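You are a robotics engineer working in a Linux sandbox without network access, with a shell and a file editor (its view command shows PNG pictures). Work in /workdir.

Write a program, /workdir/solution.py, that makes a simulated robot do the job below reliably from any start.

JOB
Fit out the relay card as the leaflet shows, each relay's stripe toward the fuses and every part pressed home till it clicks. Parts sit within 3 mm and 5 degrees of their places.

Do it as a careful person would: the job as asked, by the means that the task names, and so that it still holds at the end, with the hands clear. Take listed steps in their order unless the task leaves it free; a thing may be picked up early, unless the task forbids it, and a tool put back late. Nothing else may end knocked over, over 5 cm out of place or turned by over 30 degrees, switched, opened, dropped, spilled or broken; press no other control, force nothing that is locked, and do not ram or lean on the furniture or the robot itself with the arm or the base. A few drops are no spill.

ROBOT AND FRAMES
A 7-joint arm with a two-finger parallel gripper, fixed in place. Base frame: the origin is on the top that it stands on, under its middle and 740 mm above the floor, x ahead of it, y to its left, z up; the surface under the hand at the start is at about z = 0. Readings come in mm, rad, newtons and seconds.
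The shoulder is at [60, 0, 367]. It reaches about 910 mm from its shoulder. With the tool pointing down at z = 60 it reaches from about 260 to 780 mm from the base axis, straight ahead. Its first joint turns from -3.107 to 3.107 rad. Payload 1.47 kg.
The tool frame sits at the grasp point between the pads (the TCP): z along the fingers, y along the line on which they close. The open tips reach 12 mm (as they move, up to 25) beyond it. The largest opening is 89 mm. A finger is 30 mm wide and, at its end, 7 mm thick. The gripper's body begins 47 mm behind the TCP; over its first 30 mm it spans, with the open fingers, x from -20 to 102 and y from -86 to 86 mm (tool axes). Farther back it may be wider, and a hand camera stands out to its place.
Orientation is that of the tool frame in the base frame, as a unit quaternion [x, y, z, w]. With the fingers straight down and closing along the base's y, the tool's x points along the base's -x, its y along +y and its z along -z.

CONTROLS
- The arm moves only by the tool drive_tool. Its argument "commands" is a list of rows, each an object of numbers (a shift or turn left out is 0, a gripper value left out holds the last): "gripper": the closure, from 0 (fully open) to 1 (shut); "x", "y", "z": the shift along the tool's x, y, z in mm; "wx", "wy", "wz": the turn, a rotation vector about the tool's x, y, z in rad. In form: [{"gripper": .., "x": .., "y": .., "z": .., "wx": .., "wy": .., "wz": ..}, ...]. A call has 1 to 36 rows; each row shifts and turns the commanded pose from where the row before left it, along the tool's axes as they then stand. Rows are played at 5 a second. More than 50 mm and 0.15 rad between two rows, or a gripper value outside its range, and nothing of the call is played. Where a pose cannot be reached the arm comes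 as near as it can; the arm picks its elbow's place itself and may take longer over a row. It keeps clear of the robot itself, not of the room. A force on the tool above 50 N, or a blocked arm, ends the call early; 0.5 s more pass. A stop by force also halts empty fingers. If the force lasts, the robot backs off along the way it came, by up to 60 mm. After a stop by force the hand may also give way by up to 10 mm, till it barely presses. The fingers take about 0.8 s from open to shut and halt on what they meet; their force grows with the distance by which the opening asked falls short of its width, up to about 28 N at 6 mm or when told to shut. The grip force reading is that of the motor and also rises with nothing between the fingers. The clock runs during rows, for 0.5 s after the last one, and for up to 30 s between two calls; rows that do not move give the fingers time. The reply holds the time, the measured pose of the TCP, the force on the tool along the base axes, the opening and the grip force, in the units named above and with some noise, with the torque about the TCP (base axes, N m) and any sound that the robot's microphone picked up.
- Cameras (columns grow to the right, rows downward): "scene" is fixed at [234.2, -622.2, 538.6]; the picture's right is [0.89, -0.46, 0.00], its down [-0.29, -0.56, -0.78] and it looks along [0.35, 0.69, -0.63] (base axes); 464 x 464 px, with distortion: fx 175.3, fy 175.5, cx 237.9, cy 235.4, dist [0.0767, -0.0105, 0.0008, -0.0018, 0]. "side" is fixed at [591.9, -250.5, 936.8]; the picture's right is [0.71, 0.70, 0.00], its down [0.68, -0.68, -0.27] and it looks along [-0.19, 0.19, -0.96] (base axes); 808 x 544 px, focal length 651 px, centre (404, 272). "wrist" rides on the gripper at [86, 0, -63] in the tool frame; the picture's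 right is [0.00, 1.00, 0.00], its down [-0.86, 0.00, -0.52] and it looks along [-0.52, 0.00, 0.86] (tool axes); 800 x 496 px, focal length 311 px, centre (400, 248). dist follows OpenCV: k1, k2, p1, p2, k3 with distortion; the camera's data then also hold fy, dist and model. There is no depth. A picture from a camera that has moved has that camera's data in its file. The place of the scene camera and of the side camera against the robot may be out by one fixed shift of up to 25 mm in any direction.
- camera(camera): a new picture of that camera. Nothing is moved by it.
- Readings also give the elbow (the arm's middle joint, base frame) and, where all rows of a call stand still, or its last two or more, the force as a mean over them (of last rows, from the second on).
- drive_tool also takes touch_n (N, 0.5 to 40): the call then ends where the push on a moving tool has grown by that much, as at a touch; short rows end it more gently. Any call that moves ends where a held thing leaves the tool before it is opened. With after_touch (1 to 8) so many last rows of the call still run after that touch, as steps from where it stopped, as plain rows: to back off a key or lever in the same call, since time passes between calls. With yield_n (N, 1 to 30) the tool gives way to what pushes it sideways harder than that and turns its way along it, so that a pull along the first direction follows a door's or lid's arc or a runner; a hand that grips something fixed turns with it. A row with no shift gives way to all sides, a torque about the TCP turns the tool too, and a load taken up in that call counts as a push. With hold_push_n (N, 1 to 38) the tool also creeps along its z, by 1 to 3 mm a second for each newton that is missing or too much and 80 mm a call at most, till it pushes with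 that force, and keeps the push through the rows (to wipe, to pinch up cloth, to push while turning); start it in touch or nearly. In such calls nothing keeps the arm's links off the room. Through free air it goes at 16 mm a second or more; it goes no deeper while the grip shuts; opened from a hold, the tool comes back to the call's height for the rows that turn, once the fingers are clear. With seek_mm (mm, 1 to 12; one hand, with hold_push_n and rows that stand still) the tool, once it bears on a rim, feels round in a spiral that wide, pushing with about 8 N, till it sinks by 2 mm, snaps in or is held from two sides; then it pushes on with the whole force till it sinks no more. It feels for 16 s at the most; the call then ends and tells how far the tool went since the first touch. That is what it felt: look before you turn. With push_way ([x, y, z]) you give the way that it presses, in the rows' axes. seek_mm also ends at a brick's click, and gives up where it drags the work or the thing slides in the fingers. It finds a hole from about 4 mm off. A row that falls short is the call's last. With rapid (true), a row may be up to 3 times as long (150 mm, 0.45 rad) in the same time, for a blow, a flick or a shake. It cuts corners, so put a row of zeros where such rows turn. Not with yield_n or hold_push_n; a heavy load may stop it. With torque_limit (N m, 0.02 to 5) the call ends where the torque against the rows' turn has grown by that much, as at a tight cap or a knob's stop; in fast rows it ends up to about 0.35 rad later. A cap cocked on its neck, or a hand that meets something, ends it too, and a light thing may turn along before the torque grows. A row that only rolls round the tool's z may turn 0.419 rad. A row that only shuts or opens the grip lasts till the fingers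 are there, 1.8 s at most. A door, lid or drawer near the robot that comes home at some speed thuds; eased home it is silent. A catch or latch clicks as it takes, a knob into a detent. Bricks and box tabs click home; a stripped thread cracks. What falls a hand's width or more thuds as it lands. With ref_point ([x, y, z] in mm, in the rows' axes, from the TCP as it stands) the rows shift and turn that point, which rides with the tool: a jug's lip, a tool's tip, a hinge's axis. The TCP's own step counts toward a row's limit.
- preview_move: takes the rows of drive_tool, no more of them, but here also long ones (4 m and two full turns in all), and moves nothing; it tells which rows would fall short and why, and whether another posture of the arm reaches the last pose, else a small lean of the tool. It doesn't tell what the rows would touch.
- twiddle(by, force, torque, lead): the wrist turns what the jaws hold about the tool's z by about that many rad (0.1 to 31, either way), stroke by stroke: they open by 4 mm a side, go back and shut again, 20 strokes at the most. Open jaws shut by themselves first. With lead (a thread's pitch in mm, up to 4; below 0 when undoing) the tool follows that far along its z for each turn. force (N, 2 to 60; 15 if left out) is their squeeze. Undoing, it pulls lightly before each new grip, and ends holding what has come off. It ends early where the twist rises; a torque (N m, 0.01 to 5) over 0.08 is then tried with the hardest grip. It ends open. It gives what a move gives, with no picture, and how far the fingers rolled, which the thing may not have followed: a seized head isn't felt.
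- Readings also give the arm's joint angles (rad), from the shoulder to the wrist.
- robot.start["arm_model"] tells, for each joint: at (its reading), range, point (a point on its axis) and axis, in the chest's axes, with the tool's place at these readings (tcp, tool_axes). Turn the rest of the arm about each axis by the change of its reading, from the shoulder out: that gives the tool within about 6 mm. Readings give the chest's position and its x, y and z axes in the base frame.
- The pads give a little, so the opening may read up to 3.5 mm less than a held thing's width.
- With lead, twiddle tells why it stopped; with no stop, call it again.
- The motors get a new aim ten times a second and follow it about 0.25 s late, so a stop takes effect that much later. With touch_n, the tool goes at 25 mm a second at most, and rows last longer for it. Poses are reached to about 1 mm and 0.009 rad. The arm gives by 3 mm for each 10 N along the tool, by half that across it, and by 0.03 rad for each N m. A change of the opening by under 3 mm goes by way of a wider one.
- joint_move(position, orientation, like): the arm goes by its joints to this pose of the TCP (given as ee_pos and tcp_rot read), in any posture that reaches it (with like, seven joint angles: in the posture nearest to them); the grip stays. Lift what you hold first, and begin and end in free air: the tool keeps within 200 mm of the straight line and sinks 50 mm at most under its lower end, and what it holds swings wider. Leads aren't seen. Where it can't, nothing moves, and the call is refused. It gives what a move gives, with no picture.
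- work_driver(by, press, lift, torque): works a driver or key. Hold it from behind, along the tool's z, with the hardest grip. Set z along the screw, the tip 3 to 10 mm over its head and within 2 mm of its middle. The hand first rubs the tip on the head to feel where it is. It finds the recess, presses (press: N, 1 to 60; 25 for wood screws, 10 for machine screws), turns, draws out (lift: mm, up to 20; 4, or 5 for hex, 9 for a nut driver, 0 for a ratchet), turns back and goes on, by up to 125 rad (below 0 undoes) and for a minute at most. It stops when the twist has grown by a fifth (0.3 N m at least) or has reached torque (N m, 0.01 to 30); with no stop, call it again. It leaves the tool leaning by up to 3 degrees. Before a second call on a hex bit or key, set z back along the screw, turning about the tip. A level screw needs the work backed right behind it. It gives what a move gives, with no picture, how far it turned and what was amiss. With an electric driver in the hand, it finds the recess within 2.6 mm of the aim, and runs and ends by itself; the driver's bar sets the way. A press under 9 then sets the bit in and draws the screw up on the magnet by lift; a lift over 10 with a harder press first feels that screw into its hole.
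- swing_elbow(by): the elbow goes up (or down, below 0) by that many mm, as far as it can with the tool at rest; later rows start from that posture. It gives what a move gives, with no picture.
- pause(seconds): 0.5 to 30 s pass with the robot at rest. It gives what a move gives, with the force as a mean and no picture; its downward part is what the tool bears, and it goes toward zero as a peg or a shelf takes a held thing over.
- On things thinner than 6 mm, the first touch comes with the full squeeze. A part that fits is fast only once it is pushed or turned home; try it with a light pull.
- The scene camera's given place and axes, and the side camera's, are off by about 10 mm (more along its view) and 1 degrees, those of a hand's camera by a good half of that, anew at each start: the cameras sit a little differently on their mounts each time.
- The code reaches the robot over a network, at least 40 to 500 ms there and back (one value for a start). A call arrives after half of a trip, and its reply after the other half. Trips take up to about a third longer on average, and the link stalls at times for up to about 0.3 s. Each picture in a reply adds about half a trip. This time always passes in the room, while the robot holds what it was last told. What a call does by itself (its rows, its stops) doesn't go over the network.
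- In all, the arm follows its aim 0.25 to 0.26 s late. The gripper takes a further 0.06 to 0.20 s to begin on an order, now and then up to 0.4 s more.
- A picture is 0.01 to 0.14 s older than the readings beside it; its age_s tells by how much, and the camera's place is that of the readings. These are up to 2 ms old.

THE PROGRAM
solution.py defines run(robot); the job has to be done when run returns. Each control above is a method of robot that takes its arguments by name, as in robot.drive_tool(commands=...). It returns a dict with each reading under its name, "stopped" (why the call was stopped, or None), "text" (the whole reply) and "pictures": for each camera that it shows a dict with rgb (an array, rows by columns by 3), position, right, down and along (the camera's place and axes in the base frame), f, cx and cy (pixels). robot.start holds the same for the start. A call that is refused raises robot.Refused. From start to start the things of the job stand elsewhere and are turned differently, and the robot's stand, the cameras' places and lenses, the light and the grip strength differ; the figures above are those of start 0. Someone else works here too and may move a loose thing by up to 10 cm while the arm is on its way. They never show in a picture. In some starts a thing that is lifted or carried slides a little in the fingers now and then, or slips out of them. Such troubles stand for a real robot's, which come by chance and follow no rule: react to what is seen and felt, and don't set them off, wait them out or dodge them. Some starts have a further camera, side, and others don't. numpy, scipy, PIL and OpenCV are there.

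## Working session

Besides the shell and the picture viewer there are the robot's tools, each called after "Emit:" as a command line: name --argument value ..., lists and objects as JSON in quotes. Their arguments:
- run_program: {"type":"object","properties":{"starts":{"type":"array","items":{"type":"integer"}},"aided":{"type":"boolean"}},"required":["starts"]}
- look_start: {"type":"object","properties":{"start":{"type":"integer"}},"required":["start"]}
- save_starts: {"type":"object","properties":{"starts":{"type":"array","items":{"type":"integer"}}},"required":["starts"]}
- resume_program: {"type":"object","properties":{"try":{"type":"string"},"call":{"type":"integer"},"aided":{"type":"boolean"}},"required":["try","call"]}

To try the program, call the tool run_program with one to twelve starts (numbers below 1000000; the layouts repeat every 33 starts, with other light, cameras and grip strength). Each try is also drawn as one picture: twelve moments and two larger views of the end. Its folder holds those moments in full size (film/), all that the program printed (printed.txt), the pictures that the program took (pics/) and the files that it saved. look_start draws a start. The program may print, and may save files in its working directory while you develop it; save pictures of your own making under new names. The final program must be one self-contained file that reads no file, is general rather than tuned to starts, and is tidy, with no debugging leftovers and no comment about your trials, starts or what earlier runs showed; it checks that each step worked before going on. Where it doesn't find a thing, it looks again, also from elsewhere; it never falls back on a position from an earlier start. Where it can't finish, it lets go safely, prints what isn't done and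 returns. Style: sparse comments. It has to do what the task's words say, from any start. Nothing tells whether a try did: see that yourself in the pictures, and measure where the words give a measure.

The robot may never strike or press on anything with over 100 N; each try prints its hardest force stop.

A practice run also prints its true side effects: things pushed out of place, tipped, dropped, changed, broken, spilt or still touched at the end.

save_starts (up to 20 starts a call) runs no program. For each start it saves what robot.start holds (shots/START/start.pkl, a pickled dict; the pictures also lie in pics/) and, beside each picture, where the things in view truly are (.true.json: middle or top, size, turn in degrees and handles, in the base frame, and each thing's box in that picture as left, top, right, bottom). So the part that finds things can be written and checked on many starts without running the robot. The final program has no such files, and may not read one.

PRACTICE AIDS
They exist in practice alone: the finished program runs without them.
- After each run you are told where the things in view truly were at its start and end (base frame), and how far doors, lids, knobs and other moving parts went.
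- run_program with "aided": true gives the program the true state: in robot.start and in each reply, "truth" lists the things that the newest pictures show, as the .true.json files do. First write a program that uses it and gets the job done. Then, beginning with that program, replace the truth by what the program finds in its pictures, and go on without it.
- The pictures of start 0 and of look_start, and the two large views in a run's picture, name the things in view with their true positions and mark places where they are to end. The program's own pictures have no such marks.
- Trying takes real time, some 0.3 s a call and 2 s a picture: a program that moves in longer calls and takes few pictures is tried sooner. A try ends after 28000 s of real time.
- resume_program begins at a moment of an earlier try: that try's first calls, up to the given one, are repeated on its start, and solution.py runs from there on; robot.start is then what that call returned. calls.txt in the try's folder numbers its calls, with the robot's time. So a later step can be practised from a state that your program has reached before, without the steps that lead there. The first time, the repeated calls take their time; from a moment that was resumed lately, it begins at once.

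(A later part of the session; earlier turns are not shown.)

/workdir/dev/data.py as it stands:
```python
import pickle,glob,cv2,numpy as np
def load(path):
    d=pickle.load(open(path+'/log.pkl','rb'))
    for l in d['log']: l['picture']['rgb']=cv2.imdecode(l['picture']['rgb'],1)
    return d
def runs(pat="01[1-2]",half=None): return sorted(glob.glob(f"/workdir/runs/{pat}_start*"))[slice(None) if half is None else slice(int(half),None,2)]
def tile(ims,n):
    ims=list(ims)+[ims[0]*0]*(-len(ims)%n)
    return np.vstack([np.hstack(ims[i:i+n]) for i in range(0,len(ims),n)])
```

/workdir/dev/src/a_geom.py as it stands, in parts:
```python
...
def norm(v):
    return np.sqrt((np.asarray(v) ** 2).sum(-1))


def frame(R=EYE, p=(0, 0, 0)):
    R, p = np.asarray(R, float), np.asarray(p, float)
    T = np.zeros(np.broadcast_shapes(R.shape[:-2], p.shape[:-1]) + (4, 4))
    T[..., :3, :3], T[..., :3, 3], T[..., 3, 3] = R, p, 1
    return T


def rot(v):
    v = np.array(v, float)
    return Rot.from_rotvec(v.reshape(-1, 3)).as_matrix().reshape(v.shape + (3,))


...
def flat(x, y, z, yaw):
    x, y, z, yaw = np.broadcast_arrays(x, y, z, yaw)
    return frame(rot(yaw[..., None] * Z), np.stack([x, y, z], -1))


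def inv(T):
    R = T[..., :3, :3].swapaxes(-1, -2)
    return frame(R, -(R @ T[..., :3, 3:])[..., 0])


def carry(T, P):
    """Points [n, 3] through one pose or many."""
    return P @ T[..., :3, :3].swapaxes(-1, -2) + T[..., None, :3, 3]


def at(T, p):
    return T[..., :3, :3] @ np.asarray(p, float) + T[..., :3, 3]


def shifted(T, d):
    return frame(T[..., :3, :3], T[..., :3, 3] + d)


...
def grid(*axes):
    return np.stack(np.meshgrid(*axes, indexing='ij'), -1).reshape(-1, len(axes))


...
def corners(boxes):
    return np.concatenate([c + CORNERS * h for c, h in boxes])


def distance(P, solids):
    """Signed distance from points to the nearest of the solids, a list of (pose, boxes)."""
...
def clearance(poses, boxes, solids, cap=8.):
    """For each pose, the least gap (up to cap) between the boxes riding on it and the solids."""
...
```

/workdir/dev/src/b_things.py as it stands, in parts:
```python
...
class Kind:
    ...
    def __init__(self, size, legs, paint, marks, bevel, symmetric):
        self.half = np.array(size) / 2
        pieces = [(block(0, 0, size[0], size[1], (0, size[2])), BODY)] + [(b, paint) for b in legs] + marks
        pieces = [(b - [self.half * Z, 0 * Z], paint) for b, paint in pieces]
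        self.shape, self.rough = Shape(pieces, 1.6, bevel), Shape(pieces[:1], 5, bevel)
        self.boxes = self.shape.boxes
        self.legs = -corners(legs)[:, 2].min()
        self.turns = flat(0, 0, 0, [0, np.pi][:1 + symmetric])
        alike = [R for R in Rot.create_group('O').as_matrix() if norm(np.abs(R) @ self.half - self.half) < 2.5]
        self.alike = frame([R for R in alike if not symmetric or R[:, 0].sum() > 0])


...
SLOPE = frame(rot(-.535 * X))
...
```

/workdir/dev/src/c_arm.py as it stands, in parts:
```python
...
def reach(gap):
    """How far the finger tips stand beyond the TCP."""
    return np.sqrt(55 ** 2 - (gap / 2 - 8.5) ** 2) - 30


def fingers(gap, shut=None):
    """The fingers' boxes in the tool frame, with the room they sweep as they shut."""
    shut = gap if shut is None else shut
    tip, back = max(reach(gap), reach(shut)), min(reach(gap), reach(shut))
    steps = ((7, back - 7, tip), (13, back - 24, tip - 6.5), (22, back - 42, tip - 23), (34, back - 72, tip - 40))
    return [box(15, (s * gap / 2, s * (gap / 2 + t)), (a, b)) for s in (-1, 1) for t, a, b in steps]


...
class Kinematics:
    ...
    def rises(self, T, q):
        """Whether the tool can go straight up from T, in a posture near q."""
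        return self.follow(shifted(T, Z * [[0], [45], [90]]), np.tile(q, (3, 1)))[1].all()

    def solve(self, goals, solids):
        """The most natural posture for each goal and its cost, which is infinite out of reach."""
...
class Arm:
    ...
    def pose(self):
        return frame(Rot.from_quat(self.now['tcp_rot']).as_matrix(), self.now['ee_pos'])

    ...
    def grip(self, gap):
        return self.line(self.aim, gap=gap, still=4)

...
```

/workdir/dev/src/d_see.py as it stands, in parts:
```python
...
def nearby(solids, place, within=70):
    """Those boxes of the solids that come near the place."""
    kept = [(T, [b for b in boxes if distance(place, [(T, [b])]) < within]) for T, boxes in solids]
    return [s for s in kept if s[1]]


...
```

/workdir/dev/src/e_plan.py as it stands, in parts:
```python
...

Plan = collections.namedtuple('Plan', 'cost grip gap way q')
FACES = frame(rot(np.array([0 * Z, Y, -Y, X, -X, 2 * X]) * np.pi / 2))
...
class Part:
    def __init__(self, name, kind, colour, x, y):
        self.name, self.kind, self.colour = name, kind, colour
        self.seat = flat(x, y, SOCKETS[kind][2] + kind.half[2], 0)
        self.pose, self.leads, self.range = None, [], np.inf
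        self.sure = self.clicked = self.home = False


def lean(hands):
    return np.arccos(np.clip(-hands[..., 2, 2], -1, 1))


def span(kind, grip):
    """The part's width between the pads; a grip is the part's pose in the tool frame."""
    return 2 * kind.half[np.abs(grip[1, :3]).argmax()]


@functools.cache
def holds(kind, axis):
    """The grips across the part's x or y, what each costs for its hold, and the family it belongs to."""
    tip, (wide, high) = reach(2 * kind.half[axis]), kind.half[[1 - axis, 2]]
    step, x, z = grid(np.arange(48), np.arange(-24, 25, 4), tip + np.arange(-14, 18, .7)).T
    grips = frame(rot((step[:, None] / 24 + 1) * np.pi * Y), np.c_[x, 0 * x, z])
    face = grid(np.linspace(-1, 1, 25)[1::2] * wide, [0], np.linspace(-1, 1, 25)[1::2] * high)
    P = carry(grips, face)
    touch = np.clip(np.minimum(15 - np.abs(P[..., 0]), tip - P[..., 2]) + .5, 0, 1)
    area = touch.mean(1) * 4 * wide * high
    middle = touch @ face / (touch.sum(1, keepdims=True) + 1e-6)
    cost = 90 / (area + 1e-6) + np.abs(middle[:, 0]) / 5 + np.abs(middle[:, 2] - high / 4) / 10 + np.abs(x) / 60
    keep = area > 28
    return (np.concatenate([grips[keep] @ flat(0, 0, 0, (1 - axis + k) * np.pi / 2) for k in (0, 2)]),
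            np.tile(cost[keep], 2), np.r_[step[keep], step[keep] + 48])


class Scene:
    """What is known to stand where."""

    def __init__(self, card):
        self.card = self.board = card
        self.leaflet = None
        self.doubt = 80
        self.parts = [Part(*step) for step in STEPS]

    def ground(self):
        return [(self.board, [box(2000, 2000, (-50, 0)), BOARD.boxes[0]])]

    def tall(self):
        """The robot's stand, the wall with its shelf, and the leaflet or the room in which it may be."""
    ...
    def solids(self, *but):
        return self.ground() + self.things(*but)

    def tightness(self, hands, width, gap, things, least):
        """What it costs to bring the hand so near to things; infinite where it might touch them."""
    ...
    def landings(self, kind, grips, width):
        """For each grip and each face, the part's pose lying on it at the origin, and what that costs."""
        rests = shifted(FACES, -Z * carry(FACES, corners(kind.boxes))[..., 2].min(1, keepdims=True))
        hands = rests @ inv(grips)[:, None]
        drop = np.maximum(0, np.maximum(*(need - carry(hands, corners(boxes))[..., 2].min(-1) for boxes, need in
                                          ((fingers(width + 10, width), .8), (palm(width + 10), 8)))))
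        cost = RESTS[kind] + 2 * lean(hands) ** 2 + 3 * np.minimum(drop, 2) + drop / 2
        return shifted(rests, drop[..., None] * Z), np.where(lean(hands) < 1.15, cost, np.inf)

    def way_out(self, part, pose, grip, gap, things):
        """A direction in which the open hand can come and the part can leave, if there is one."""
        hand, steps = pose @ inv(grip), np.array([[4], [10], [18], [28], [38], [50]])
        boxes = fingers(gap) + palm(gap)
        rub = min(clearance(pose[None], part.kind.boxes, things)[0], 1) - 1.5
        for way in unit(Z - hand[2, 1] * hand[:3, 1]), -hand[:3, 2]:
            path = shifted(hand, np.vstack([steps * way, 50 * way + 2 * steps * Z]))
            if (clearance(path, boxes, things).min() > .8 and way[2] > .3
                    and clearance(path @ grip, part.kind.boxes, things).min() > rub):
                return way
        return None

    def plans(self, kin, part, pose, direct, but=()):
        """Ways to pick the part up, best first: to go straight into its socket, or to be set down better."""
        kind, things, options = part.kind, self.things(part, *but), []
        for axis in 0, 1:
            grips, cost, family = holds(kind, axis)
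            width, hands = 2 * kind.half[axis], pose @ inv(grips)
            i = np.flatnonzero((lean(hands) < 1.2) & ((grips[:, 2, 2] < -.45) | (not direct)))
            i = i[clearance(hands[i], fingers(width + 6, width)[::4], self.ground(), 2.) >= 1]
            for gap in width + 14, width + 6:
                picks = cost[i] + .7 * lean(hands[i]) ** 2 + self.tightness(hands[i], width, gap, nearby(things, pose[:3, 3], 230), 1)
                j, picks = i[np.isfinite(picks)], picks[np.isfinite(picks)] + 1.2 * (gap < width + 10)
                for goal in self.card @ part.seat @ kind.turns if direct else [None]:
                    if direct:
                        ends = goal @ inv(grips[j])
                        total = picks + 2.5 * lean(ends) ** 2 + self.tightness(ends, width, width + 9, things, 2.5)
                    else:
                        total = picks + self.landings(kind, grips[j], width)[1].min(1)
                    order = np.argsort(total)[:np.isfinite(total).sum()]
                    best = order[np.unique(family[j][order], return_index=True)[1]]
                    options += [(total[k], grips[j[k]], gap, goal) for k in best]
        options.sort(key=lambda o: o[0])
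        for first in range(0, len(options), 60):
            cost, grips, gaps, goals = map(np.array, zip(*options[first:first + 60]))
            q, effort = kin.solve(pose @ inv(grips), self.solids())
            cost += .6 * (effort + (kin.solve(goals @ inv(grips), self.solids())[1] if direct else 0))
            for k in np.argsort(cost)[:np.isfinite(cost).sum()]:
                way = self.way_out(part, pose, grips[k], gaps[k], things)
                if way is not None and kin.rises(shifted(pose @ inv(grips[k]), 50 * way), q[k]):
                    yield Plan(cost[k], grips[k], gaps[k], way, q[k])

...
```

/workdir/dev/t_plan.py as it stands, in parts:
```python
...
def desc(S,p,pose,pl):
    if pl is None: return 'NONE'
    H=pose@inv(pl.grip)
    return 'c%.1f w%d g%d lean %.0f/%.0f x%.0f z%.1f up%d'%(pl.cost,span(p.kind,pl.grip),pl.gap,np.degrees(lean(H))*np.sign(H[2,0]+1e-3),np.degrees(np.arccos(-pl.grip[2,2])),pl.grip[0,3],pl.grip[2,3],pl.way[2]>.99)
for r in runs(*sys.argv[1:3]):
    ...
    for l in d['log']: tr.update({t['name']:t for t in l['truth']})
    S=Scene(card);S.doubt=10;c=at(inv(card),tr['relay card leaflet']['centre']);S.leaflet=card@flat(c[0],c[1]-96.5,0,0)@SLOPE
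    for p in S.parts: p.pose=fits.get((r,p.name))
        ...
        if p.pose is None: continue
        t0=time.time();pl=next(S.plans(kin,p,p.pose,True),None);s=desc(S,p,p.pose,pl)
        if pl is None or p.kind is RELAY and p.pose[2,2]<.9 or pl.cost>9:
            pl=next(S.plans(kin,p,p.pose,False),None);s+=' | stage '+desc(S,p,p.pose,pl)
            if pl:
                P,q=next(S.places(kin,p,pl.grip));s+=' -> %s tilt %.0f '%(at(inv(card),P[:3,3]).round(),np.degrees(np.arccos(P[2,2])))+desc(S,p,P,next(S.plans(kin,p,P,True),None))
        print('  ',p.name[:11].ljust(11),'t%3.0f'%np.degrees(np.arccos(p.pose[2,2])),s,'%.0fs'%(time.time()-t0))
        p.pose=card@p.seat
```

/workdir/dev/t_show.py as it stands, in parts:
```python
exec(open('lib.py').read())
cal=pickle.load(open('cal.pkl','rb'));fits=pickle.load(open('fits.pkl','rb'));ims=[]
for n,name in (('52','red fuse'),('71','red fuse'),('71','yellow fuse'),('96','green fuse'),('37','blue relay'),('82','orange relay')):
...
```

View /workdir/dev/a.jpg

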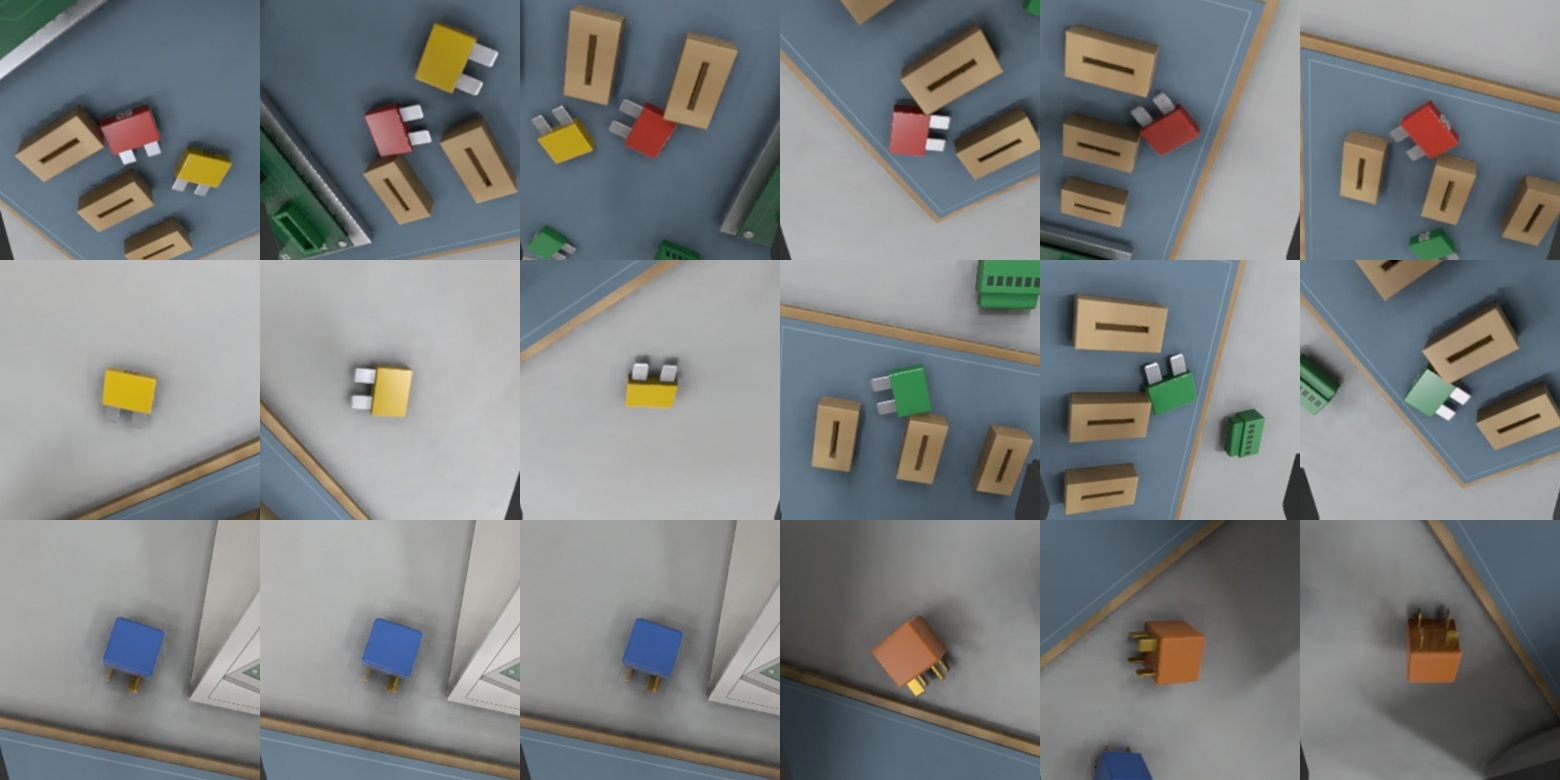

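```bash
cd /workdir/dev; python3 - <<'E'
s=open('src/b_things.py').read()
s=s.replace("""        self.legs = -corners(legs)[:, 2].min()
""","""        self.legs, self.feet = -corners(legs)[:, 2].min(), corners(legs).max(0)
        self.size = size + self.legs * Z
""")
open('src/b_things.py','w').write(s)
s=open('src/e_plan.py').read()
a=s.index("def span(");b=s.index("class Scene:")
s=s[:a]+'''def span(kind, grip):
    """The part's width between the pads; a grip is the part's pose in the tool frame."""
    return kind.size[np.abs(grip[1, :3]).argmax()]


@functools.cache
def holds(kind, axis):
    """The grips across one of the part's axes, what each costs for its hold, and the family it belongs to."""
    tip = reach(kind.size[axis])
    wide, high = kind.half[[1 - axis, 2]] if axis < 2 else np.maximum(kind.feet[:2], 2.5)
    step, x, z = grid(np.arange(48), np.arange(-24, 25, 4), tip + np.arange(-14, 18, .7)).T
    grips = frame(rot((step[:, None] / 24 + 1) * np.pi * Y), np.c_[x, 0 * x, z])
    face = grid(np.linspace(-1, 1, 25)[1::2] * wide, [0], np.linspace(-1, 1, 25)[1::2] * high)
    P = carry(grips, face)
    touch = np.clip(np.minimum(15 - np.abs(P[..., 0]), tip - P[..., 2]) + .5, 0, 1)
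    area = touch.mean(1) * 4 * wide * high
    middle = touch @ face / (touch.sum(1, keepdims=True) + 1e-6)
    cost = 90 / (area + 1e-6) + np.abs(middle[:, 0]) / 5 + np.abs(middle[:, 2] - high / 4) / 10 + np.abs(x) / 60
    across = flat(0, 0, 0, (1 - axis) * np.pi / 2) if axis < 2 else frame(rot(X * np.pi / 2), -kind.legs / 2 * Y)
    keep = area > 28
    return (np.concatenate([grips[keep] @ flat(0, 0, 0, turn) @ across for turn in (0, np.pi)]),
            np.tile(cost[keep] + 2 * (axis == 2), 2), np.r_[step[keep], step[keep] + 48])


def ranked(cost):
    """The indices of the finite costs, cheapest first."""
    return np.argsort(cost)[:np.isfinite(cost).sum()]


'''+s[b:]
s=s.replace('''    def __init__(self, card):
        self.card = self.board = card''','''    def __init__(self, kin, card):
        self.kin, self.card, self.board = kin, card, card''')
a=s.index("    def plans(")
s=s[:a]+'''    def options(self, part, pose, direct, around):
        """The best grips of all families, in batches of costs, grips and openings, the cheaper ones first."""
        kind, found = part.kind, []
        for axis in range(2 if direct else 3):
            grips, cost, family = holds(kind, axis)
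            width, hands = kind.size[axis], pose @ inv(grips)
            cost = cost + .7 * lean(hands) ** 2 + direct * 2.5 * lean(grips) ** 2
            i = np.flatnonzero((lean(hands) < 1.2) & (lean(grips) < (1.1 if direct else 4)))
            i = i[clearance(hands[i], fingers(width + 6, width)[::4], self.ground(), 2.) >= 1]
            i = i[np.argsort(cost[i])]
            i = np.r_[i[:1500], i[1500::len(i) // 3000 + 1]]
            picks = np.array([self.tightness(hands[i], width, width + extra, around, 1) + charge
                              for extra, charge in ((14, 0), (6, 1.2))])
            free = np.isfinite(picks.min(0))
            i, picks, gaps = i[free], picks.min(0)[free], width + np.array([14, 6])[picks.argmin(0)[free]]
            for goal in self.card @ part.seat @ kind.turns if direct else [None]:
                total = cost[i] + picks + (self.tightness(goal @ inv(grips[i]), width, width + 9, self.things(part), 2.5)
                                           if direct else self.landings(kind, grips[i], width)[1].min(1))
                best = ranked(total)[np.unique(family[i][ranked(total)], return_index=True)[1]]
                found += [(total[k], grips[i[k]], gaps[k], goal) for k in best]
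        found.sort(key=lambda option: option[0])
        for first in range(0, len(found), 60):
            cost, grips, gaps, goals = map(np.array, zip(*found[first:first + 60]))
            yield cost + (.6 * self.kin.solve(goals @ inv(grips), self.solids())[1] if direct else 0), grips, gaps

    def plan(self, part, direct, *but):
        """The best way to pick the part up: to go straight into its socket, or else to be set down better."""
        things = nearby(self.things(part, *but), part.pose[:3, 3], 260)
        for cost, grips, gaps in self.options(part, part.pose, direct, things):
            hands = part.pose @ inv(grips)
            q, effort = self.kin.solve(hands, self.solids())
            cost = cost + .6 * effort
            for k in ranked(cost):
                way = self.way_out(part, grips[k], gaps[k], things)
                if way is not None and self.kin.rises(shifted(hands[k], 50 * way), q[k]):
                    return Plan(cost[k], grips[k], gaps[k], way, q[k])
        return None

    def free_spots(self, part):
        """A few open spots on the board, and what each costs."""
        spots = carry(self.board, grid(np.arange(-290, 291, 20), np.arange(-75, 146, 20), [9]))
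        room, chosen = distance(spots, self.things(part)), []
        cost = (np.abs(norm(spots[:, :2]) - 450) / 80 + 6 * np.exp(-room / 25) + np.where(room < 36, np.inf, 0)
                + 6 * np.exp(-distance(spots + 100 * Z, self.tall()) / 60))
        for k in ranked(cost):
            if len(chosen) < 5 and all(norm(spots[k] - spots[j]) > 80 for j in chosen):
                chosen.append(k)
        return spots[chosen], cost[chosen]

    def places(self, part, grip):
        """Poses in which to set the held part down for a good next grip, best first, with the arm's posture."""
        (spots, charges), width, things = self.free_spots(part), span(part.kind, grip), self.things(part)
        stands = np.concatenate([flat(*spot, np.arange(12) * np.pi / 6) for spot in spots])
        rests, costs = (a[0] for a in self.landings(part.kind, grip[None], width))
        for face in ranked(costs):
            poses, settled = stands @ rests[face], stands @ resting(part.kind)[face]
            q, effort = self.kin.solve(poses @ inv(grip), self.solids())
            later = np.full(len(poses), 14.)
            for cost, grips, _ in itertools.islice(self.options(part, settled[0], True, []), 1):
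                for k in ranked(cost)[:10]:
                    hands, wide = settled @ inv(grips[k]), span(part.kind, grips[k])
                    later = np.minimum(later, cost[k] + .6 * self.kin.solve(hands, self.solids())[1]
                                       + self.tightness(hands, wide, wide + 20, things, .5))
            cost = np.repeat(charges, 12) / 2 + effort / 3 + later
            for k in ranked(cost + self.tightness(poses @ inv(grip), width, width + 10, things, .3)):
                if self.kin.rises(poses[k] @ inv(grip), q[k]):
                    yield poses[k], q[k]
'''
s=s.replace('''        rests = shifted(FACES, -Z * carry(FACES, corners(kind.boxes))[..., 2].min(1, keepdims=True))
        hands = rests @ inv(grips)[:, None]''','''        hands = resting(kind) @ inv(grips)[:, None]''').replace("return shifted(rests, drop","return shifted(resting(kind), drop")
s=s.replace('''def ranked(cost):''','''def resting(kind):
    """The part's poses as it lies at the origin on each of its faces."""
    return shifted(FACES, -Z * carry(FACES, corners(kind.boxes))[..., 2].min(1, keepdims=True))


def ranked(cost):''')
s=s.replace('''    def way_out(self, part, pose, grip, gap, things):''','''    def way_out(self, part, grip, gap, things):''').replace("hand, steps = pose @ inv(grip)","hand, steps = part.pose @ inv(grip)").replace("clearance(pose[None], part.kind.boxes","clearance(part.pose[None], part.kind.boxes")
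open('src/e_plan.py','w').write(s)
s=open('t_plan.py').read()
s=s.replace("Scene(card)","Scene(kin,card)").replace("next(S.plans(kin,p,p.pose,True),None)","S.plan(p,True)").replace("next(S.plans(kin,p,p.pose,False),None)","S.plan(p,False)").replace("P,q=next(S.places(kin,p,pl.grip));","P,q=next(S.places(p,pl.grip));p.pose=P;").replace("next(S.plans(kin,p,P,True),None)","S.plan(p,True)").replace("pl.cost>9","pl.cost>8.5")
s=s.replace("        print('  ',p.name","        if '|' in s or pl.cost>3: print('  ',p.name")
open('t_plan.py','w').write(s)
E
(python3 t_plan.py '01[12]' 0 > p1.txt 2>&1 & python3 t_plan.py '01[12]' 1 > p2.txt 2>&1; wait); cat p1.txt p2.txt
```

```text
_start36 3
   orange rela t 90 NONE | stage c8.7 w28 g42 lean -8/97 x-4 z25.4 up1 -> [110. 125.  23.] tilt 90 c4.7 w28 g42 lean 60/30 x0 z27.5 up1 7s
   red fuse    t 90 c5.5 w29 g43 lean 60/30 x-12 z24.0 up1 1s
   yellow fuse t 91 c5.4 w29 g43 lean 61/30 x-12 z23.3 up1 0s
   green fuse  t 91 c4.6 w29 g43 lean 68/22 x-12 z24.0 up1 1s
_start52 19
   blue relay  t  0 c5.9 w28 g42 lean 17/45 x-4 z32.4 up1 | stage c4.9 w28 g42 lean 24/37 x-16 z27.5 up1 -> [-290.  145.   32.] tilt 0 c0.3 w28 g42 lean 0/0 x0 z19.1 up1 11s
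   red fuse    t 90 NONE | stage c9.3 w33 g47 lean -31/90 x16 z20.2 up1 -> [-290.  145.   13.] tilt 90 c5.2 w29 g43 lean 68/22 x-12 z23.3 up1 4s
   yellow fuse t 91 c6.4 w29 g43 lean 61/30 x-12 z23.3 up1 0s
   green fuse  t 90 NONE | stage c1.3 w29 g43 lean 1/90 x0 z22.6 up1 -> [-290.  145.   13.] tilt 90 c4.8 w29 g43 lean 68/22 x-12 z23.3 up1 5s
_start71 5
   red fuse    t 91 NONE | stage NONE 1s
   yellow fuse t 91 NONE | stage NONE 1s
   green fuse  t 90 NONE | stage c1.2 w29 g43 lean 1/90 x-4 z21.9 up1 -> [-290.  145.   13.] tilt 90 c4.5 w29 g43 lean 60/30 x-12 z24.0 up1 6s
_start76 10
   red fuse    t 92 c6.0 w29 g43 lean 54/37 x-12 z25.4 up1 1s
   yellow fuse t 90 NONE | stage c1.3 w29 g43 lean -1/90 x0 z22.6 up1 -> [-190.  105.   13.] tilt 90 c5.2 w29 g43 lean 60/30 x-12 z23.3 up1 5s
   green fuse  t 91 c8.2 w29 g43 lean 46/45 x-8 z28.9 up1 1s
_start82 16
   orange rela t 90 NONE | stage c7.9 w28 g42 lean -23/113 x12 z13.5 up1 -> [170.  45.  23.] tilt 90 c3.6 w28 g42 lean 60/30 x0 z26.8 up1 6s
   red fuse    t 92 c6.4 w29 g43 lean 62/30 x-12 z25.4 up1 0s
   yellow fuse t 90 NONE | stage c1.2 w29 g43 lean -1/90 x0 z22.6 up1 -> [170.  45.  13.] tilt 90 c5.3 w29 g43 lean 60/30 x-12 z23.3 up1 4s
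   green fuse  t 91 c6.9 w29 g43 lean 46/45 x-8 z27.5 up1 0s
   long termin t 90 c4.2 w34 g48 lean 60/30 x-8 z26.4 up1 1s
_start88 22
   orange rela t  0 c5.2 w28 g42 lean 14/45 x0 z30.3 up1 | stage c3.8 w28 g42 lean 21/37 x-12 z27.5 up1 -> [-150.  125.   32.] tilt 0 c0.6 w28 g42 lean 0/0 x0 z19.1 up1 12s
   red fuse    t 90 NONE | stage c1.3 w29 g43 lean -1/90 x0 z21.9 up1 -> [170.  45.  13.] tilt 90 c5.2 w29 g43 lean 60/30 x-12 z23.3 up1 5s
   yellow fuse t 90 NONE | stage c1.3 w29 g43 lean -1/90 x0 z22.6 up1 -> [170.  45.  13.] tilt 90 c5.2 w29 g43 lean 60/30 x-12 z23.3 up1 5s
   green fuse  t 90 NONE | stage c4.8 w33 g47 lean 17/90 x-12 z21.6 up0 -> [170.  45.  14.] tilt 90 c4.4 w29 g43 lean 60/30 x-12 z24.0 up1 5s
_start96 30
   orange rela t  0 c6.9 w28 g42 lean -37/53 x-8 z26.8 up1 | stage c4.8 w28 g42 lean 52/37 x0 z24.7 up1 -> [-170.  125.   32.] tilt 0 c0.8 w28 g42 lean 0/0 x0 z19.1 up1 11s
   red fuse    t 70 c4.5 w29 g43 lean 41/30 x-8 z28.2 up1 1s
   yellow fuse t 90 NONE | stage c4.8 w33 g47 lean 14/90 x-12 z22.3 up1 -> [-290.  125.   13.] tilt 90 c5.5 w29 g43 lean 68/22 x-12 z23.3 up1 4s
   green fuse  t 90 NONE | stage c6.7 w33 g47 lean 1/90 x20 z22.3 up1 -> [-290.  125.   13.] tilt 90 c4.7 w29 g43 lean 60/30 x-12 z24.0 up1 5s
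   short termi t 90 NONE | stage c7.9 w24 g38 lean -1/90 x-12 z29.1 up1 -> [-290.  125.   16.] tilt 90 c4.4 w24 g38 lean 68/22 x-8 z26.3 up1 4s
   long termin t 88 c4.1 w34 g48 lean 65/22 x-8 z27.1 up1 1s
_start37 4
   blue relay  t 90 NONE | stage NONE 2s
   red fuse    t 90 NONE | stage c1.2 w29 g43 lean 1/90 x-4 z21.9 up1 -> [290. 125.  13.] tilt 90 c4.5 w29 g43 lean 68/22 x-12 z24.0 up1 6s
   yellow fuse t 90 NONE | stage c1.1 w29 g43 lean 1/90 x0 z21.9 up1 -> [290. 125.  13.] tilt 90 c5.2 w29 g43 lean 68/22 x-12 z23.3 up1 5s
   green fuse  t 71 c4.7 w29 g43 lean 56/15 x-12 z21.2 up1 1s
_start67 1
   red fuse    t 90 c7.8 w29 g43 lean 45/45 x-8 z28.2 up1 1s
   yellow fuse t 90 c11.1 w29 g35 lean 62/37 x-12 z26.1 up0 | stage c1.9 w29 g43 lean -13/98 x0 z24.7 up0 -> [-290.  145.   13.] tilt 90 c6.4 w29 g43 lean 60/30 x-12 z23.3 up1 5s
   green fuse  t 91 c6.0 w29 g43 lean 61/30 x-12 z24.0 up1 1s
_start74 8
   red fuse    t 90 NONE | stage c3.3 w33 g47 lean 1/90 x0 z22.3 up1 -> [-90. 125.  13.] tilt 90 c5.2 w29 g43 lean 60/30 x-12 z23.3 up1 5s
   yellow fuse t 90 NONE | stage c1.1 w29 g43 lean 0/90 x0 z21.9 up1 -> [-90. 125.  13.] tilt 90 c5.2 w29 g43 lean 60/30 x-12 z23.3 up1 6s
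   green fuse  t 90 NONE | stage c1.2 w29 g43 lean -1/90 x0 z21.9 up1 -> [-90. 125.  13.] tilt 90 c4.5 w29 g43 lean 60/30 x-12 z24.0 up1 6s
   short termi t  1 c3.2 w15 g29 lean 30/30 x-4 z15.2 up1 4s
_start81 15
   red fuse    t 90 NONE | stage c2.3 w29 g43 lean 1/90 x-12 z22.6 up1 -> [-210.  125.   13.] tilt 90 c5.3 w29 g43 lean 60/30 x-12 z23.3 up1 6s
   yellow fuse t 91 c6.9 w29 g43 lean 61/30 x-12 z24.0 up1 1s
   green fuse  t 90 NONE | stage c1.4 w29 g43 lean 1/90 x0 z22.6 up1 -> [-150.  125.   13.] tilt 90 c4.7 w29 g43 lean 60/30 x-12 z24.0 up1 6s
   short termi t 91 c3.8 w15 g29 lean 68/22 x-4 z27.8 up1 1s
_start83 17
   red fuse    t 63 c3.8 w29 g43 lean 49/15 x-12 z22.6 up0 1s
   yellow fuse t 90 NONE | stage c1.6 w29 g43 lean -1/90 x0 z22.6 up1 -> [-290.  125.   13.] tilt 90 c5.2 w29 g43 lean 68/22 x-12 z23.3 up1 5s
   green fuse  t 90 NONE | stage c1.3 w29 g43 lean 2/90 x0 z22.6 up1 -> [-290.  125.   13.] tilt 90 c4.6 w29 g43 lean 60/30 x-12 z24.0 up1 5s
_start94 28
   red fuse    t 90 NONE | stage c1.3 w29 g43 lean -1/90 x-4 z21.9 up1 -> [-150.  125.   13.] tilt 90 c5.4 w29 g43 lean 60/30 x-12 z23.3 up1 6s
   yellow fuse t 90 NONE | stage c1.7 w29 g43 lean 0/90 x8 z22.6 up1 -> [-150.  125.   13.] tilt 90 c5.4 w29 g43 lean 60/30 x-12 z23.3 up1 4s
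   green fuse  t 90 NONE | stage c3.7 w33 g47 lean -1/90 x0 z22.3 up1 -> [-150.  125.   13.] tilt 90 c4.7 w29 g43 lean 60/30 x-12 z24.0 up1 5s
   long termin t 90 NONE | stage c7.8 w15 g29 lean 7/98 x0 z11.7 up1 -> [-150.  125.   26.] tilt 90 c4.1 w15 g29 lean 60/30 x0 z20.1 up1 9s
```

```bash
cd /workdir/dev; cat > t.py <<'E'
exec(open('lib.py').read())
cal=pickle.load(open('cal.pkl','rb'));fits=pickle.load(open('fits.pkl','rb'))
for n,name in (('71','yellow fuse'),('37','blue relay')):
    r=[r for r in runs() if r.endswith('start'+n)][0]
    d=pickle.load(open(r+'/log.pkl','rb'));card,mount=cal[r];kin=Kinematics(d['start'])
    tr={}
    for l in d['log']: tr.update({t['name']:t for t in l['truth']})
    S=Scene(kin,card);S.doubt=10;c=at(inv(card),tr['relay card leaflet']['centre']);S.leaflet=card@flat(c[0],c[1]-96.5,0,0)@SLOPE
    for p in S.parts: p.pose=fits.get((r,p.name))
    p=[p for p in S.parts if p.name==name][0];az=np.arctan2(p.pose[1,3],p.pose[0,3]-60)
    print(n,name,'legs dir vs radial',np.degrees(np.arctan2(-p.pose[1,2],-p.pose[0,2])-az).round(),kin.low,kin.high,kin.point[0])
    for off in (0,15,30,45,60):
        ls=np.radians(np.arange(0,70,7.5))
        H=flat(*p.pose[:2,3],22,az+np.radians(off))@frame(rot((np.pi-ls)[:,None]*Y))
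        q,e=kin.solve(shifted(H,-15*H[:,:3,2]*[1,1,0]),S.solids());print(off,e)
    for cost,grips,gaps in S.options(p,p.pose,False,S.things(p)):
        H=p.pose@inv(grips);q,e=kin.solve(H,S.solids());print(len(cost),np.isfinite(e).sum(),[(int(span(p.kind,g)),int(np.degrees(lean(h))),int(np.degrees(np.arctan2(h[1,2],h[0,2])-az)+180)%360-180) for g,h in zip(grips,H) if lean(h)>.6])
E
python3 t.py
```

```text
71 yellow fuse legs dir vs radial 119.0 [-2.95 -1.92 -2.95  0.05 -2.95 -1.56 -2.95] [2.95 1.96 2.95 2.91 2.95 3.01 2.95] [ 60.1   -0.01 366.9 ]
0 [ inf  inf  inf  inf 2.09 0.66 0.48 1.17  inf  inf]
15 [ inf  inf  inf 1.58 0.49 0.36 0.45 0.68 0.63 0.78]
30 [ inf  inf  inf  inf 0.74 0.52 0.48 0.54 0.57 0.63]
45 [ inf  inf  inf  inf  inf 1.1  0.91 0.88 0.92 1.01]
60 [inf inf inf inf inf inf inf inf inf inf]
42 0 [(29, 38, 119), (29, 36, -61), (29, 46, 119), (29, 43, -61), (29, 53, 119), (29, 51, -61), (29, 58, -61), (29, 61, 119), (33, 67, -152), (29, 66, -61)]
37 blue relay legs dir vs radial 121.0 [-2.95 -1.92 -2.95  0.05 -2.95 -1.56 -2.95] [2.95 1.96 2.95 2.91 2.95 3.01 2.95] [ 59.9   -0.18 366.9 ]
0 [ inf  inf  inf  inf  inf 2.25 0.83 1.13  inf  inf]
15 [ inf  inf  inf  inf  inf 0.82 0.82 0.99 1.13 1.06]
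30 [ inf  inf  inf  inf  inf  inf 1.08 1.02  inf  inf]
45 [inf inf inf inf inf inf inf inf inf inf]
60 [inf inf inf inf inf inf inf inf inf inf]
30 0 [(36, 35, -149), (36, 35, -149), (36, 42, -149), (28, 37, -56), (36, 65, -149), (36, 57, -149), (28, 45, -57), (36, 50, -149), (28, 60, -58), (28, 52, -57), (28, 37, -56), (36, 42, -149), (28, 67, -58)]
```

```bash
cd /workdir/dev; python3 - <<'E'
s=open('src/b_things.py').read()
s=s.replace("""        self.legs, self.feet = -corners(legs)[:, 2].min(), corners(legs).max(0)
        self.size = size + self.legs * Z
""","""        self.legs = -corners(legs)[:, 2].min()
""")
open('src/b_things.py','w').write(s)
s=open('src/e_plan.py').read()
a=s.index("def span(");b=s.index("def resting(")
s=s[:a]+'''@functools.cache
def holds(kind, axis):
    """Grips flush with the part's x or y faces: their width, the grips, what each costs, and its family."""
    width, (wide, high) = 2 * kind.half[axis], kind.half[[1 - axis, 2]]
    step, x, z = grid(np.arange(48), np.arange(-24, 25, 4), reach(width) + np.arange(-14, 18, .7)).T
    grips = frame(rot((step[:, None] / 24 + 1) * np.pi * Y), np.c_[x, 0 * x, z])
    face = grid(np.linspace(-1, 1, 25)[1::2] * wide, [0], np.linspace(-1, 1, 25)[1::2] * high)
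    P = carry(grips, face)
    touch = np.clip(np.minimum(15 - np.abs(P[..., 0]), reach(width) - P[..., 2]) + .5, 0, 1)
    area = touch.mean(1) * 4 * wide * high
    middle = touch @ face / (touch.sum(1, keepdims=True) + 1e-6)
    cost = 90 / (area + 1e-6) + np.abs(middle[:, 0]) / 5 + np.abs(middle[:, 2] - high / 4) / 10 + np.abs(x) / 60
    keep = area > 28
    return (width, np.concatenate([grips[keep] @ flat(0, 0, 0, (k - axis) * np.pi / 2) for k in (1, 3)]),
            np.tile(cost[keep], 2), np.r_[step[keep], step[keep] + 48])


def pinches(kind, pose):
    """Like holds, but level grips from any side, on corners or skewed faces: good enough to shift the part."""
    P, found = np.vstack([kind.shape.skin[::3], kind.shape.edge]) @ pose[:3, :3].T, []
    x, height = grid(np.arange(-28, 29, 2), P[:, 2].min() + np.array([1.2, 2, 4, 8, 14])).T
    for family, (yaw, tilt) in enumerate(grid(np.arange(36) * np.pi / 18, np.radians(np.arange(-60, 61, 10)))):
        R = rot(yaw * Z) @ rot((np.pi + tilt) * Y)
        Q, tip = P @ R, (height - x * R[2, 0] + 15 * abs(R[2, 0])) / R[2, 2]
        inset = np.minimum(15 - np.abs(Q[:, 0] - x[:, None]), tip[:, None] - Q[:, 2])
        sides = []
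        for y in Q[:, 1], -Q[:, 1]:
            inner, level, outer = (np.where(inset > margin, y, -99).max(1) for margin in (2, 0, -2))
            touch = (inset > 0) & (y > level[:, None] - .8)
            sides.append((level, (outer - inner) / 4, touch @ Q / (touch.sum(1, keepdims=True) + 1e-6)))
        level, slope, contact = map(np.array, zip(*sides))
        width = level.sum(0)
        askew = np.maximum(slope.max(0), norm((contact[0] - contact[1])[:, ::2]) / np.maximum(width, 1))
        cost = 4 + 8 * askew + norm(contact.mean(0)[:, ::2]) / 5 + 15 / (1 + (inset > 0).mean(1) * 50)
        for k in np.flatnonzero((askew < .36) & (width > 7)):
            hand = frame(R, pose[:3, 3] + R @ [x[k], (level[0, k] - level[1, k]) / 2, tip[k] - reach(width[k])])
            found.append((np.ceil(width[k] / 2) * 2, inv(hand) @ pose, cost[k], family))
    widths, *columns = map(np.array, zip(*found))
    return [(width, *(column[widths == width] for column in columns)) for width in np.unique(widths)]


'''+s[b:]
s=s.replace("Plan = collections.namedtuple('Plan', 'cost grip gap way q')","# A grip is the part's pose in the tool frame.\nPlan = collections.namedtuple('Plan', 'cost grip width gap way q')")
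s=s.replace('''    def options(self, part, pose, direct, around):
        """The best grips of all families, in batches of costs, grips and openings, the cheaper ones first."""
        kind, found = part.kind, []
        for axis in range(2 if direct else 3):
            grips, cost, family = holds(kind, axis)
            width, hands = kind.size[axis], pose @ inv(grips)
''','''    def options(self, part, pose, direct, around, rough=False):
        """The best grips of all families, in batches of costs, grips, widths and openings, cheaper ones first."""
        kind, found = part.kind, []
        for width, grips, cost, family in pinches(kind, pose) if rough else (holds(kind, 0), holds(kind, 1)):
            hands = pose @ inv(grips)
''')
s=s.replace("found += [(total[k], grips[i[k]], gaps[k], goal) for k in best]","found += [(total[k], grips[i[k]], width, gaps[k], goal) for k in best]")
s=s.replace("cost, grips, gaps, goals = map(","cost, grips, widths, gaps, goals = map(").replace("if direct else 0), grips, gaps","if direct else 0), grips, widths, gaps")
s=s.replace("def plan(self, part, direct, *but):","def plan(self, part, direct, rough=False):").replace("nearby(self.things(part, *but), part.pose","nearby(self.things(part), part.pose")
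s=s.replace("for cost, grips, gaps in self.options(part, part.pose, direct, things):","for cost, grips, widths, gaps in self.options(part, part.pose, direct, things, rough):").replace("Plan(cost[k], grips[k], gaps[k]","Plan(cost[k], grips[k], widths[k], gaps[k]")
s=s.replace("def places(self, part, grip):","def places(self, part, grip, width):").replace("(spots, charges), width, things = self.free_spots(part), span(part.kind, grip), self.things(part)","(spots, charges), things = self.free_spots(part), self.things(part)")
s=s.replace("for cost, grips, _ in itertools","for cost, grips, widths, _ in itertools").replace("hands, wide = settled @ inv(grips[k]), span(part.kind, grips[k])","hands = settled @ inv(grips[k])").replace("self.tightness(hands, wide, wide + 20, things, .5)","self.tightness(hands, widths[k], widths[k] + 20, things, .5)")
open('src/e_plan.py','w').write(s)
s=open('t_plan.py').read()
s=s.replace("span(p.kind,pl.grip)","pl.width").replace("pl=S.plan(p,False);","pl=S.plan(p,False) or S.plan(p,False,True);").replace("S.places(p,pl.grip)","S.places(p,pl.grip,pl.width)")
s=s.replace("        if '|' in s or pl.cost>3:","        if 'w29 g43 lean 1/90' not in s and '|' in s:")
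open('t_plan.py','w').write(s)
E
(python3 t_plan.py '01[12]' 0 > p1.txt 2>&1 & python3 t_plan.py '01[12]' 1 > p2.txt 2>&1; wait); cat p1.txt p2.txt | cut -c1-150
```

```text
_start36 3
   orange rela t 90 NONE | stage c8.7 w28 g42 lean -8/97 x-4 z25.4 up1 -> [110. 125.  23.] tilt 90 c4.7 w28 g42 lean 60/30 x0 z27.5 up1 7s
_start52 19
   blue relay  t  0 c5.9 w28 g42 lean 17/45 x-4 z32.4 up1 | stage c4.9 w28 g42 lean 24/37 x-16 z27.5 up1 -> [-290.  145.   32.] tilt 0 c0.3 w28 g42 le
   red fuse    t 90 NONE | stage c10.3 w36 g50 lean 40/58 x-14 z24.1 up1 -> [-210.  125.   13.] tilt 90 c5.4 w29 g43 lean 68/22 x-12 z23.3 up1 8s
_start71 5
   red fuse    t 90 NONE | stage c6.3 w36 g50 lean 0/91 x-12 z21.4 up1 -> [-290.  145.   13.] tilt 90 c4.7 w29 g43 lean 68/22 x-12 z24.0 up1 10s
   yellow fuse t 90 NONE | stage c7.4 w42 g56 lean 30/110 x-8 z24.4 up1 -> [-290.  145.   13.] tilt 90 c5.2 w29 g43 lean 60/30 x-12 z23.3 up1 10s
_start76 10
   yellow fuse t 90 NONE | stage c1.3 w29 g43 lean -1/90 x0 z22.6 up1 -> [-190.  105.   13.] tilt 90 c5.2 w29 g43 lean 60/30 x-12 z23.3 up1 5s
_start82 16
   orange rela t 90 NONE | stage c7.9 w28 g42 lean -23/113 x12 z13.5 up1 -> [170.  45.  23.] tilt 90 c3.6 w28 g42 lean 60/30 x0 z26.8 up1 5s
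   yellow fuse t 90 NONE | stage c1.2 w29 g43 lean -1/90 x0 z22.6 up1 -> [170.  45.  13.] tilt 90 c5.3 w29 g43 lean 60/30 x-12 z23.3 up1 3s
_start88 22
   orange rela t  0 c5.2 w28 g42 lean 14/45 x0 z30.3 up1 | stage c3.8 w28 g42 lean 21/37 x-12 z27.5 up1 -> [-150.  125.   32.] tilt 0 c0.6 w28 g42 lea
   red fuse    t 90 NONE | stage c1.3 w29 g43 lean -1/90 x0 z21.9 up1 -> [170.  45.  13.] tilt 90 c5.2 w29 g43 lean 60/30 x-12 z23.3 up1 5s
   yellow fuse t 90 NONE | stage c1.3 w29 g43 lean -1/90 x0 z22.6 up1 -> [170.  45.  13.] tilt 90 c5.2 w29 g43 lean 60/30 x-12 z23.3 up1 6s
   green fuse  t 90 NONE | stage c5.1 w29 g43 lean 33/135 x-8 z27.5 up0 -> [170.  45.  13.] tilt 90 c4.5 w29 g43 lean 60/30 x-12 z24.0 up1 6s
_start96 30
   orange rela t  0 c6.9 w28 g42 lean -37/53 x-8 z26.8 up1 | stage c4.8 w28 g42 lean 52/37 x0 z24.7 up1 -> [-170.  125.   32.] tilt 0 c0.8 w28 g42 lea
   yellow fuse t 90 NONE | stage c5.5 w29 g35 lean 16/75 x-16 z24.0 up1 -> [-290.  125.   13.] tilt 90 c5.4 w29 g43 lean 60/30 x-12 z23.3 up1 4s
   green fuse  t 90 NONE | stage c7.4 w38 g52 lean 10/94 x-14 z21.4 up1 -> [-290.  125.   13.] tilt 90 c5.0 w29 g43 lean 68/22 x-12 z23.3 up1 9s
   short termi t 90 NONE | stage c7.9 w24 g38 lean -1/90 x-12 z29.1 up1 -> [-290.  125.   16.] tilt 90 c4.4 w24 g38 lean 68/22 x-8 z26.3 up1 4s
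_start37 4
   blue relay  t 90 NONE | stage c21.0 w32 g38 lean 50/137 x-6 z34.3 up1 -> [290. 125.  23.] tilt 90 c3.5 w28 g42 lean 60/30 x0 z26.8 up1 19s
_start67 1
   yellow fuse t 90 c11.1 w29 g35 lean 62/37 x-12 z26.1 up0 | stage c1.9 w29 g43 lean -13/98 x0 z24.7 up0 -> [-290.  145.   13.] tilt 90 c6.4 w29 g43 
_start74 8
   red fuse    t 90 NONE | stage c5.4 w29 g35 lean -8/82 x4 z24.7 up1 -> [-90. 125.  13.] tilt 90 c5.2 w29 g43 lean 60/30 x-12 z23.3 up1 5s
   yellow fuse t 90 NONE | stage c1.1 w29 g43 lean 0/90 x0 z21.9 up1 -> [-90. 125.  13.] tilt 90 c5.2 w29 g43 lean 60/30 x-12 z23.3 up1 6s
   green fuse  t 90 NONE | stage c1.2 w29 g43 lean -1/90 x0 z21.9 up1 -> [-90. 125.  13.] tilt 90 c4.5 w29 g43 lean 60/30 x-12 z24.0 up1 6s
_start81 15
_start83 17
   yellow fuse t 90 NONE | stage c1.6 w29 g43 lean -1/90 x0 z22.6 up1 -> [-290.  125.   13.] tilt 90 c5.2 w29 g43 lean 68/22 x-12 z23.3 up1 5s
   green fuse  t 90 NONE | stage c1.3 w29 g43 lean 2/90 x0 z22.6 up1 -> [-290.  125.   13.] tilt 90 c4.6 w29 g43 lean 60/30 x-12 z24.0 up1 5s
_start94 28
   red fuse    t 90 NONE | stage c1.3 w29 g43 lean -1/90 x-4 z21.9 up1 -> [-150.  125.   13.] tilt 90 c5.4 w29 g43 lean 60/30 x-12 z23.3 up1 6s
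   yellow fuse t 90 NONE | stage c1.7 w29 g43 lean 0/90 x8 z22.6 up1 -> [-150.  125.   13.] tilt 90 c5.4 w29 g43 lean 60/30 x-12 z23.3 up1 5s
   green fuse  t 90 NONE | stage c5.3 w29 g35 lean -1/90 x4 z26.1 up1 -> [-150.  125.   13.] tilt 90 c4.7 w29 g43 lean 60/30 x-12 z24.0 up1 6s
   long termin t 90 NONE | stage c7.8 w15 g29 lean 7/98 x0 z11.7 up1 -> [-150.  125.   26.] tilt 90 c4.1 w15 g29 lean 60/30 x0 z20.1 up1 10s
```

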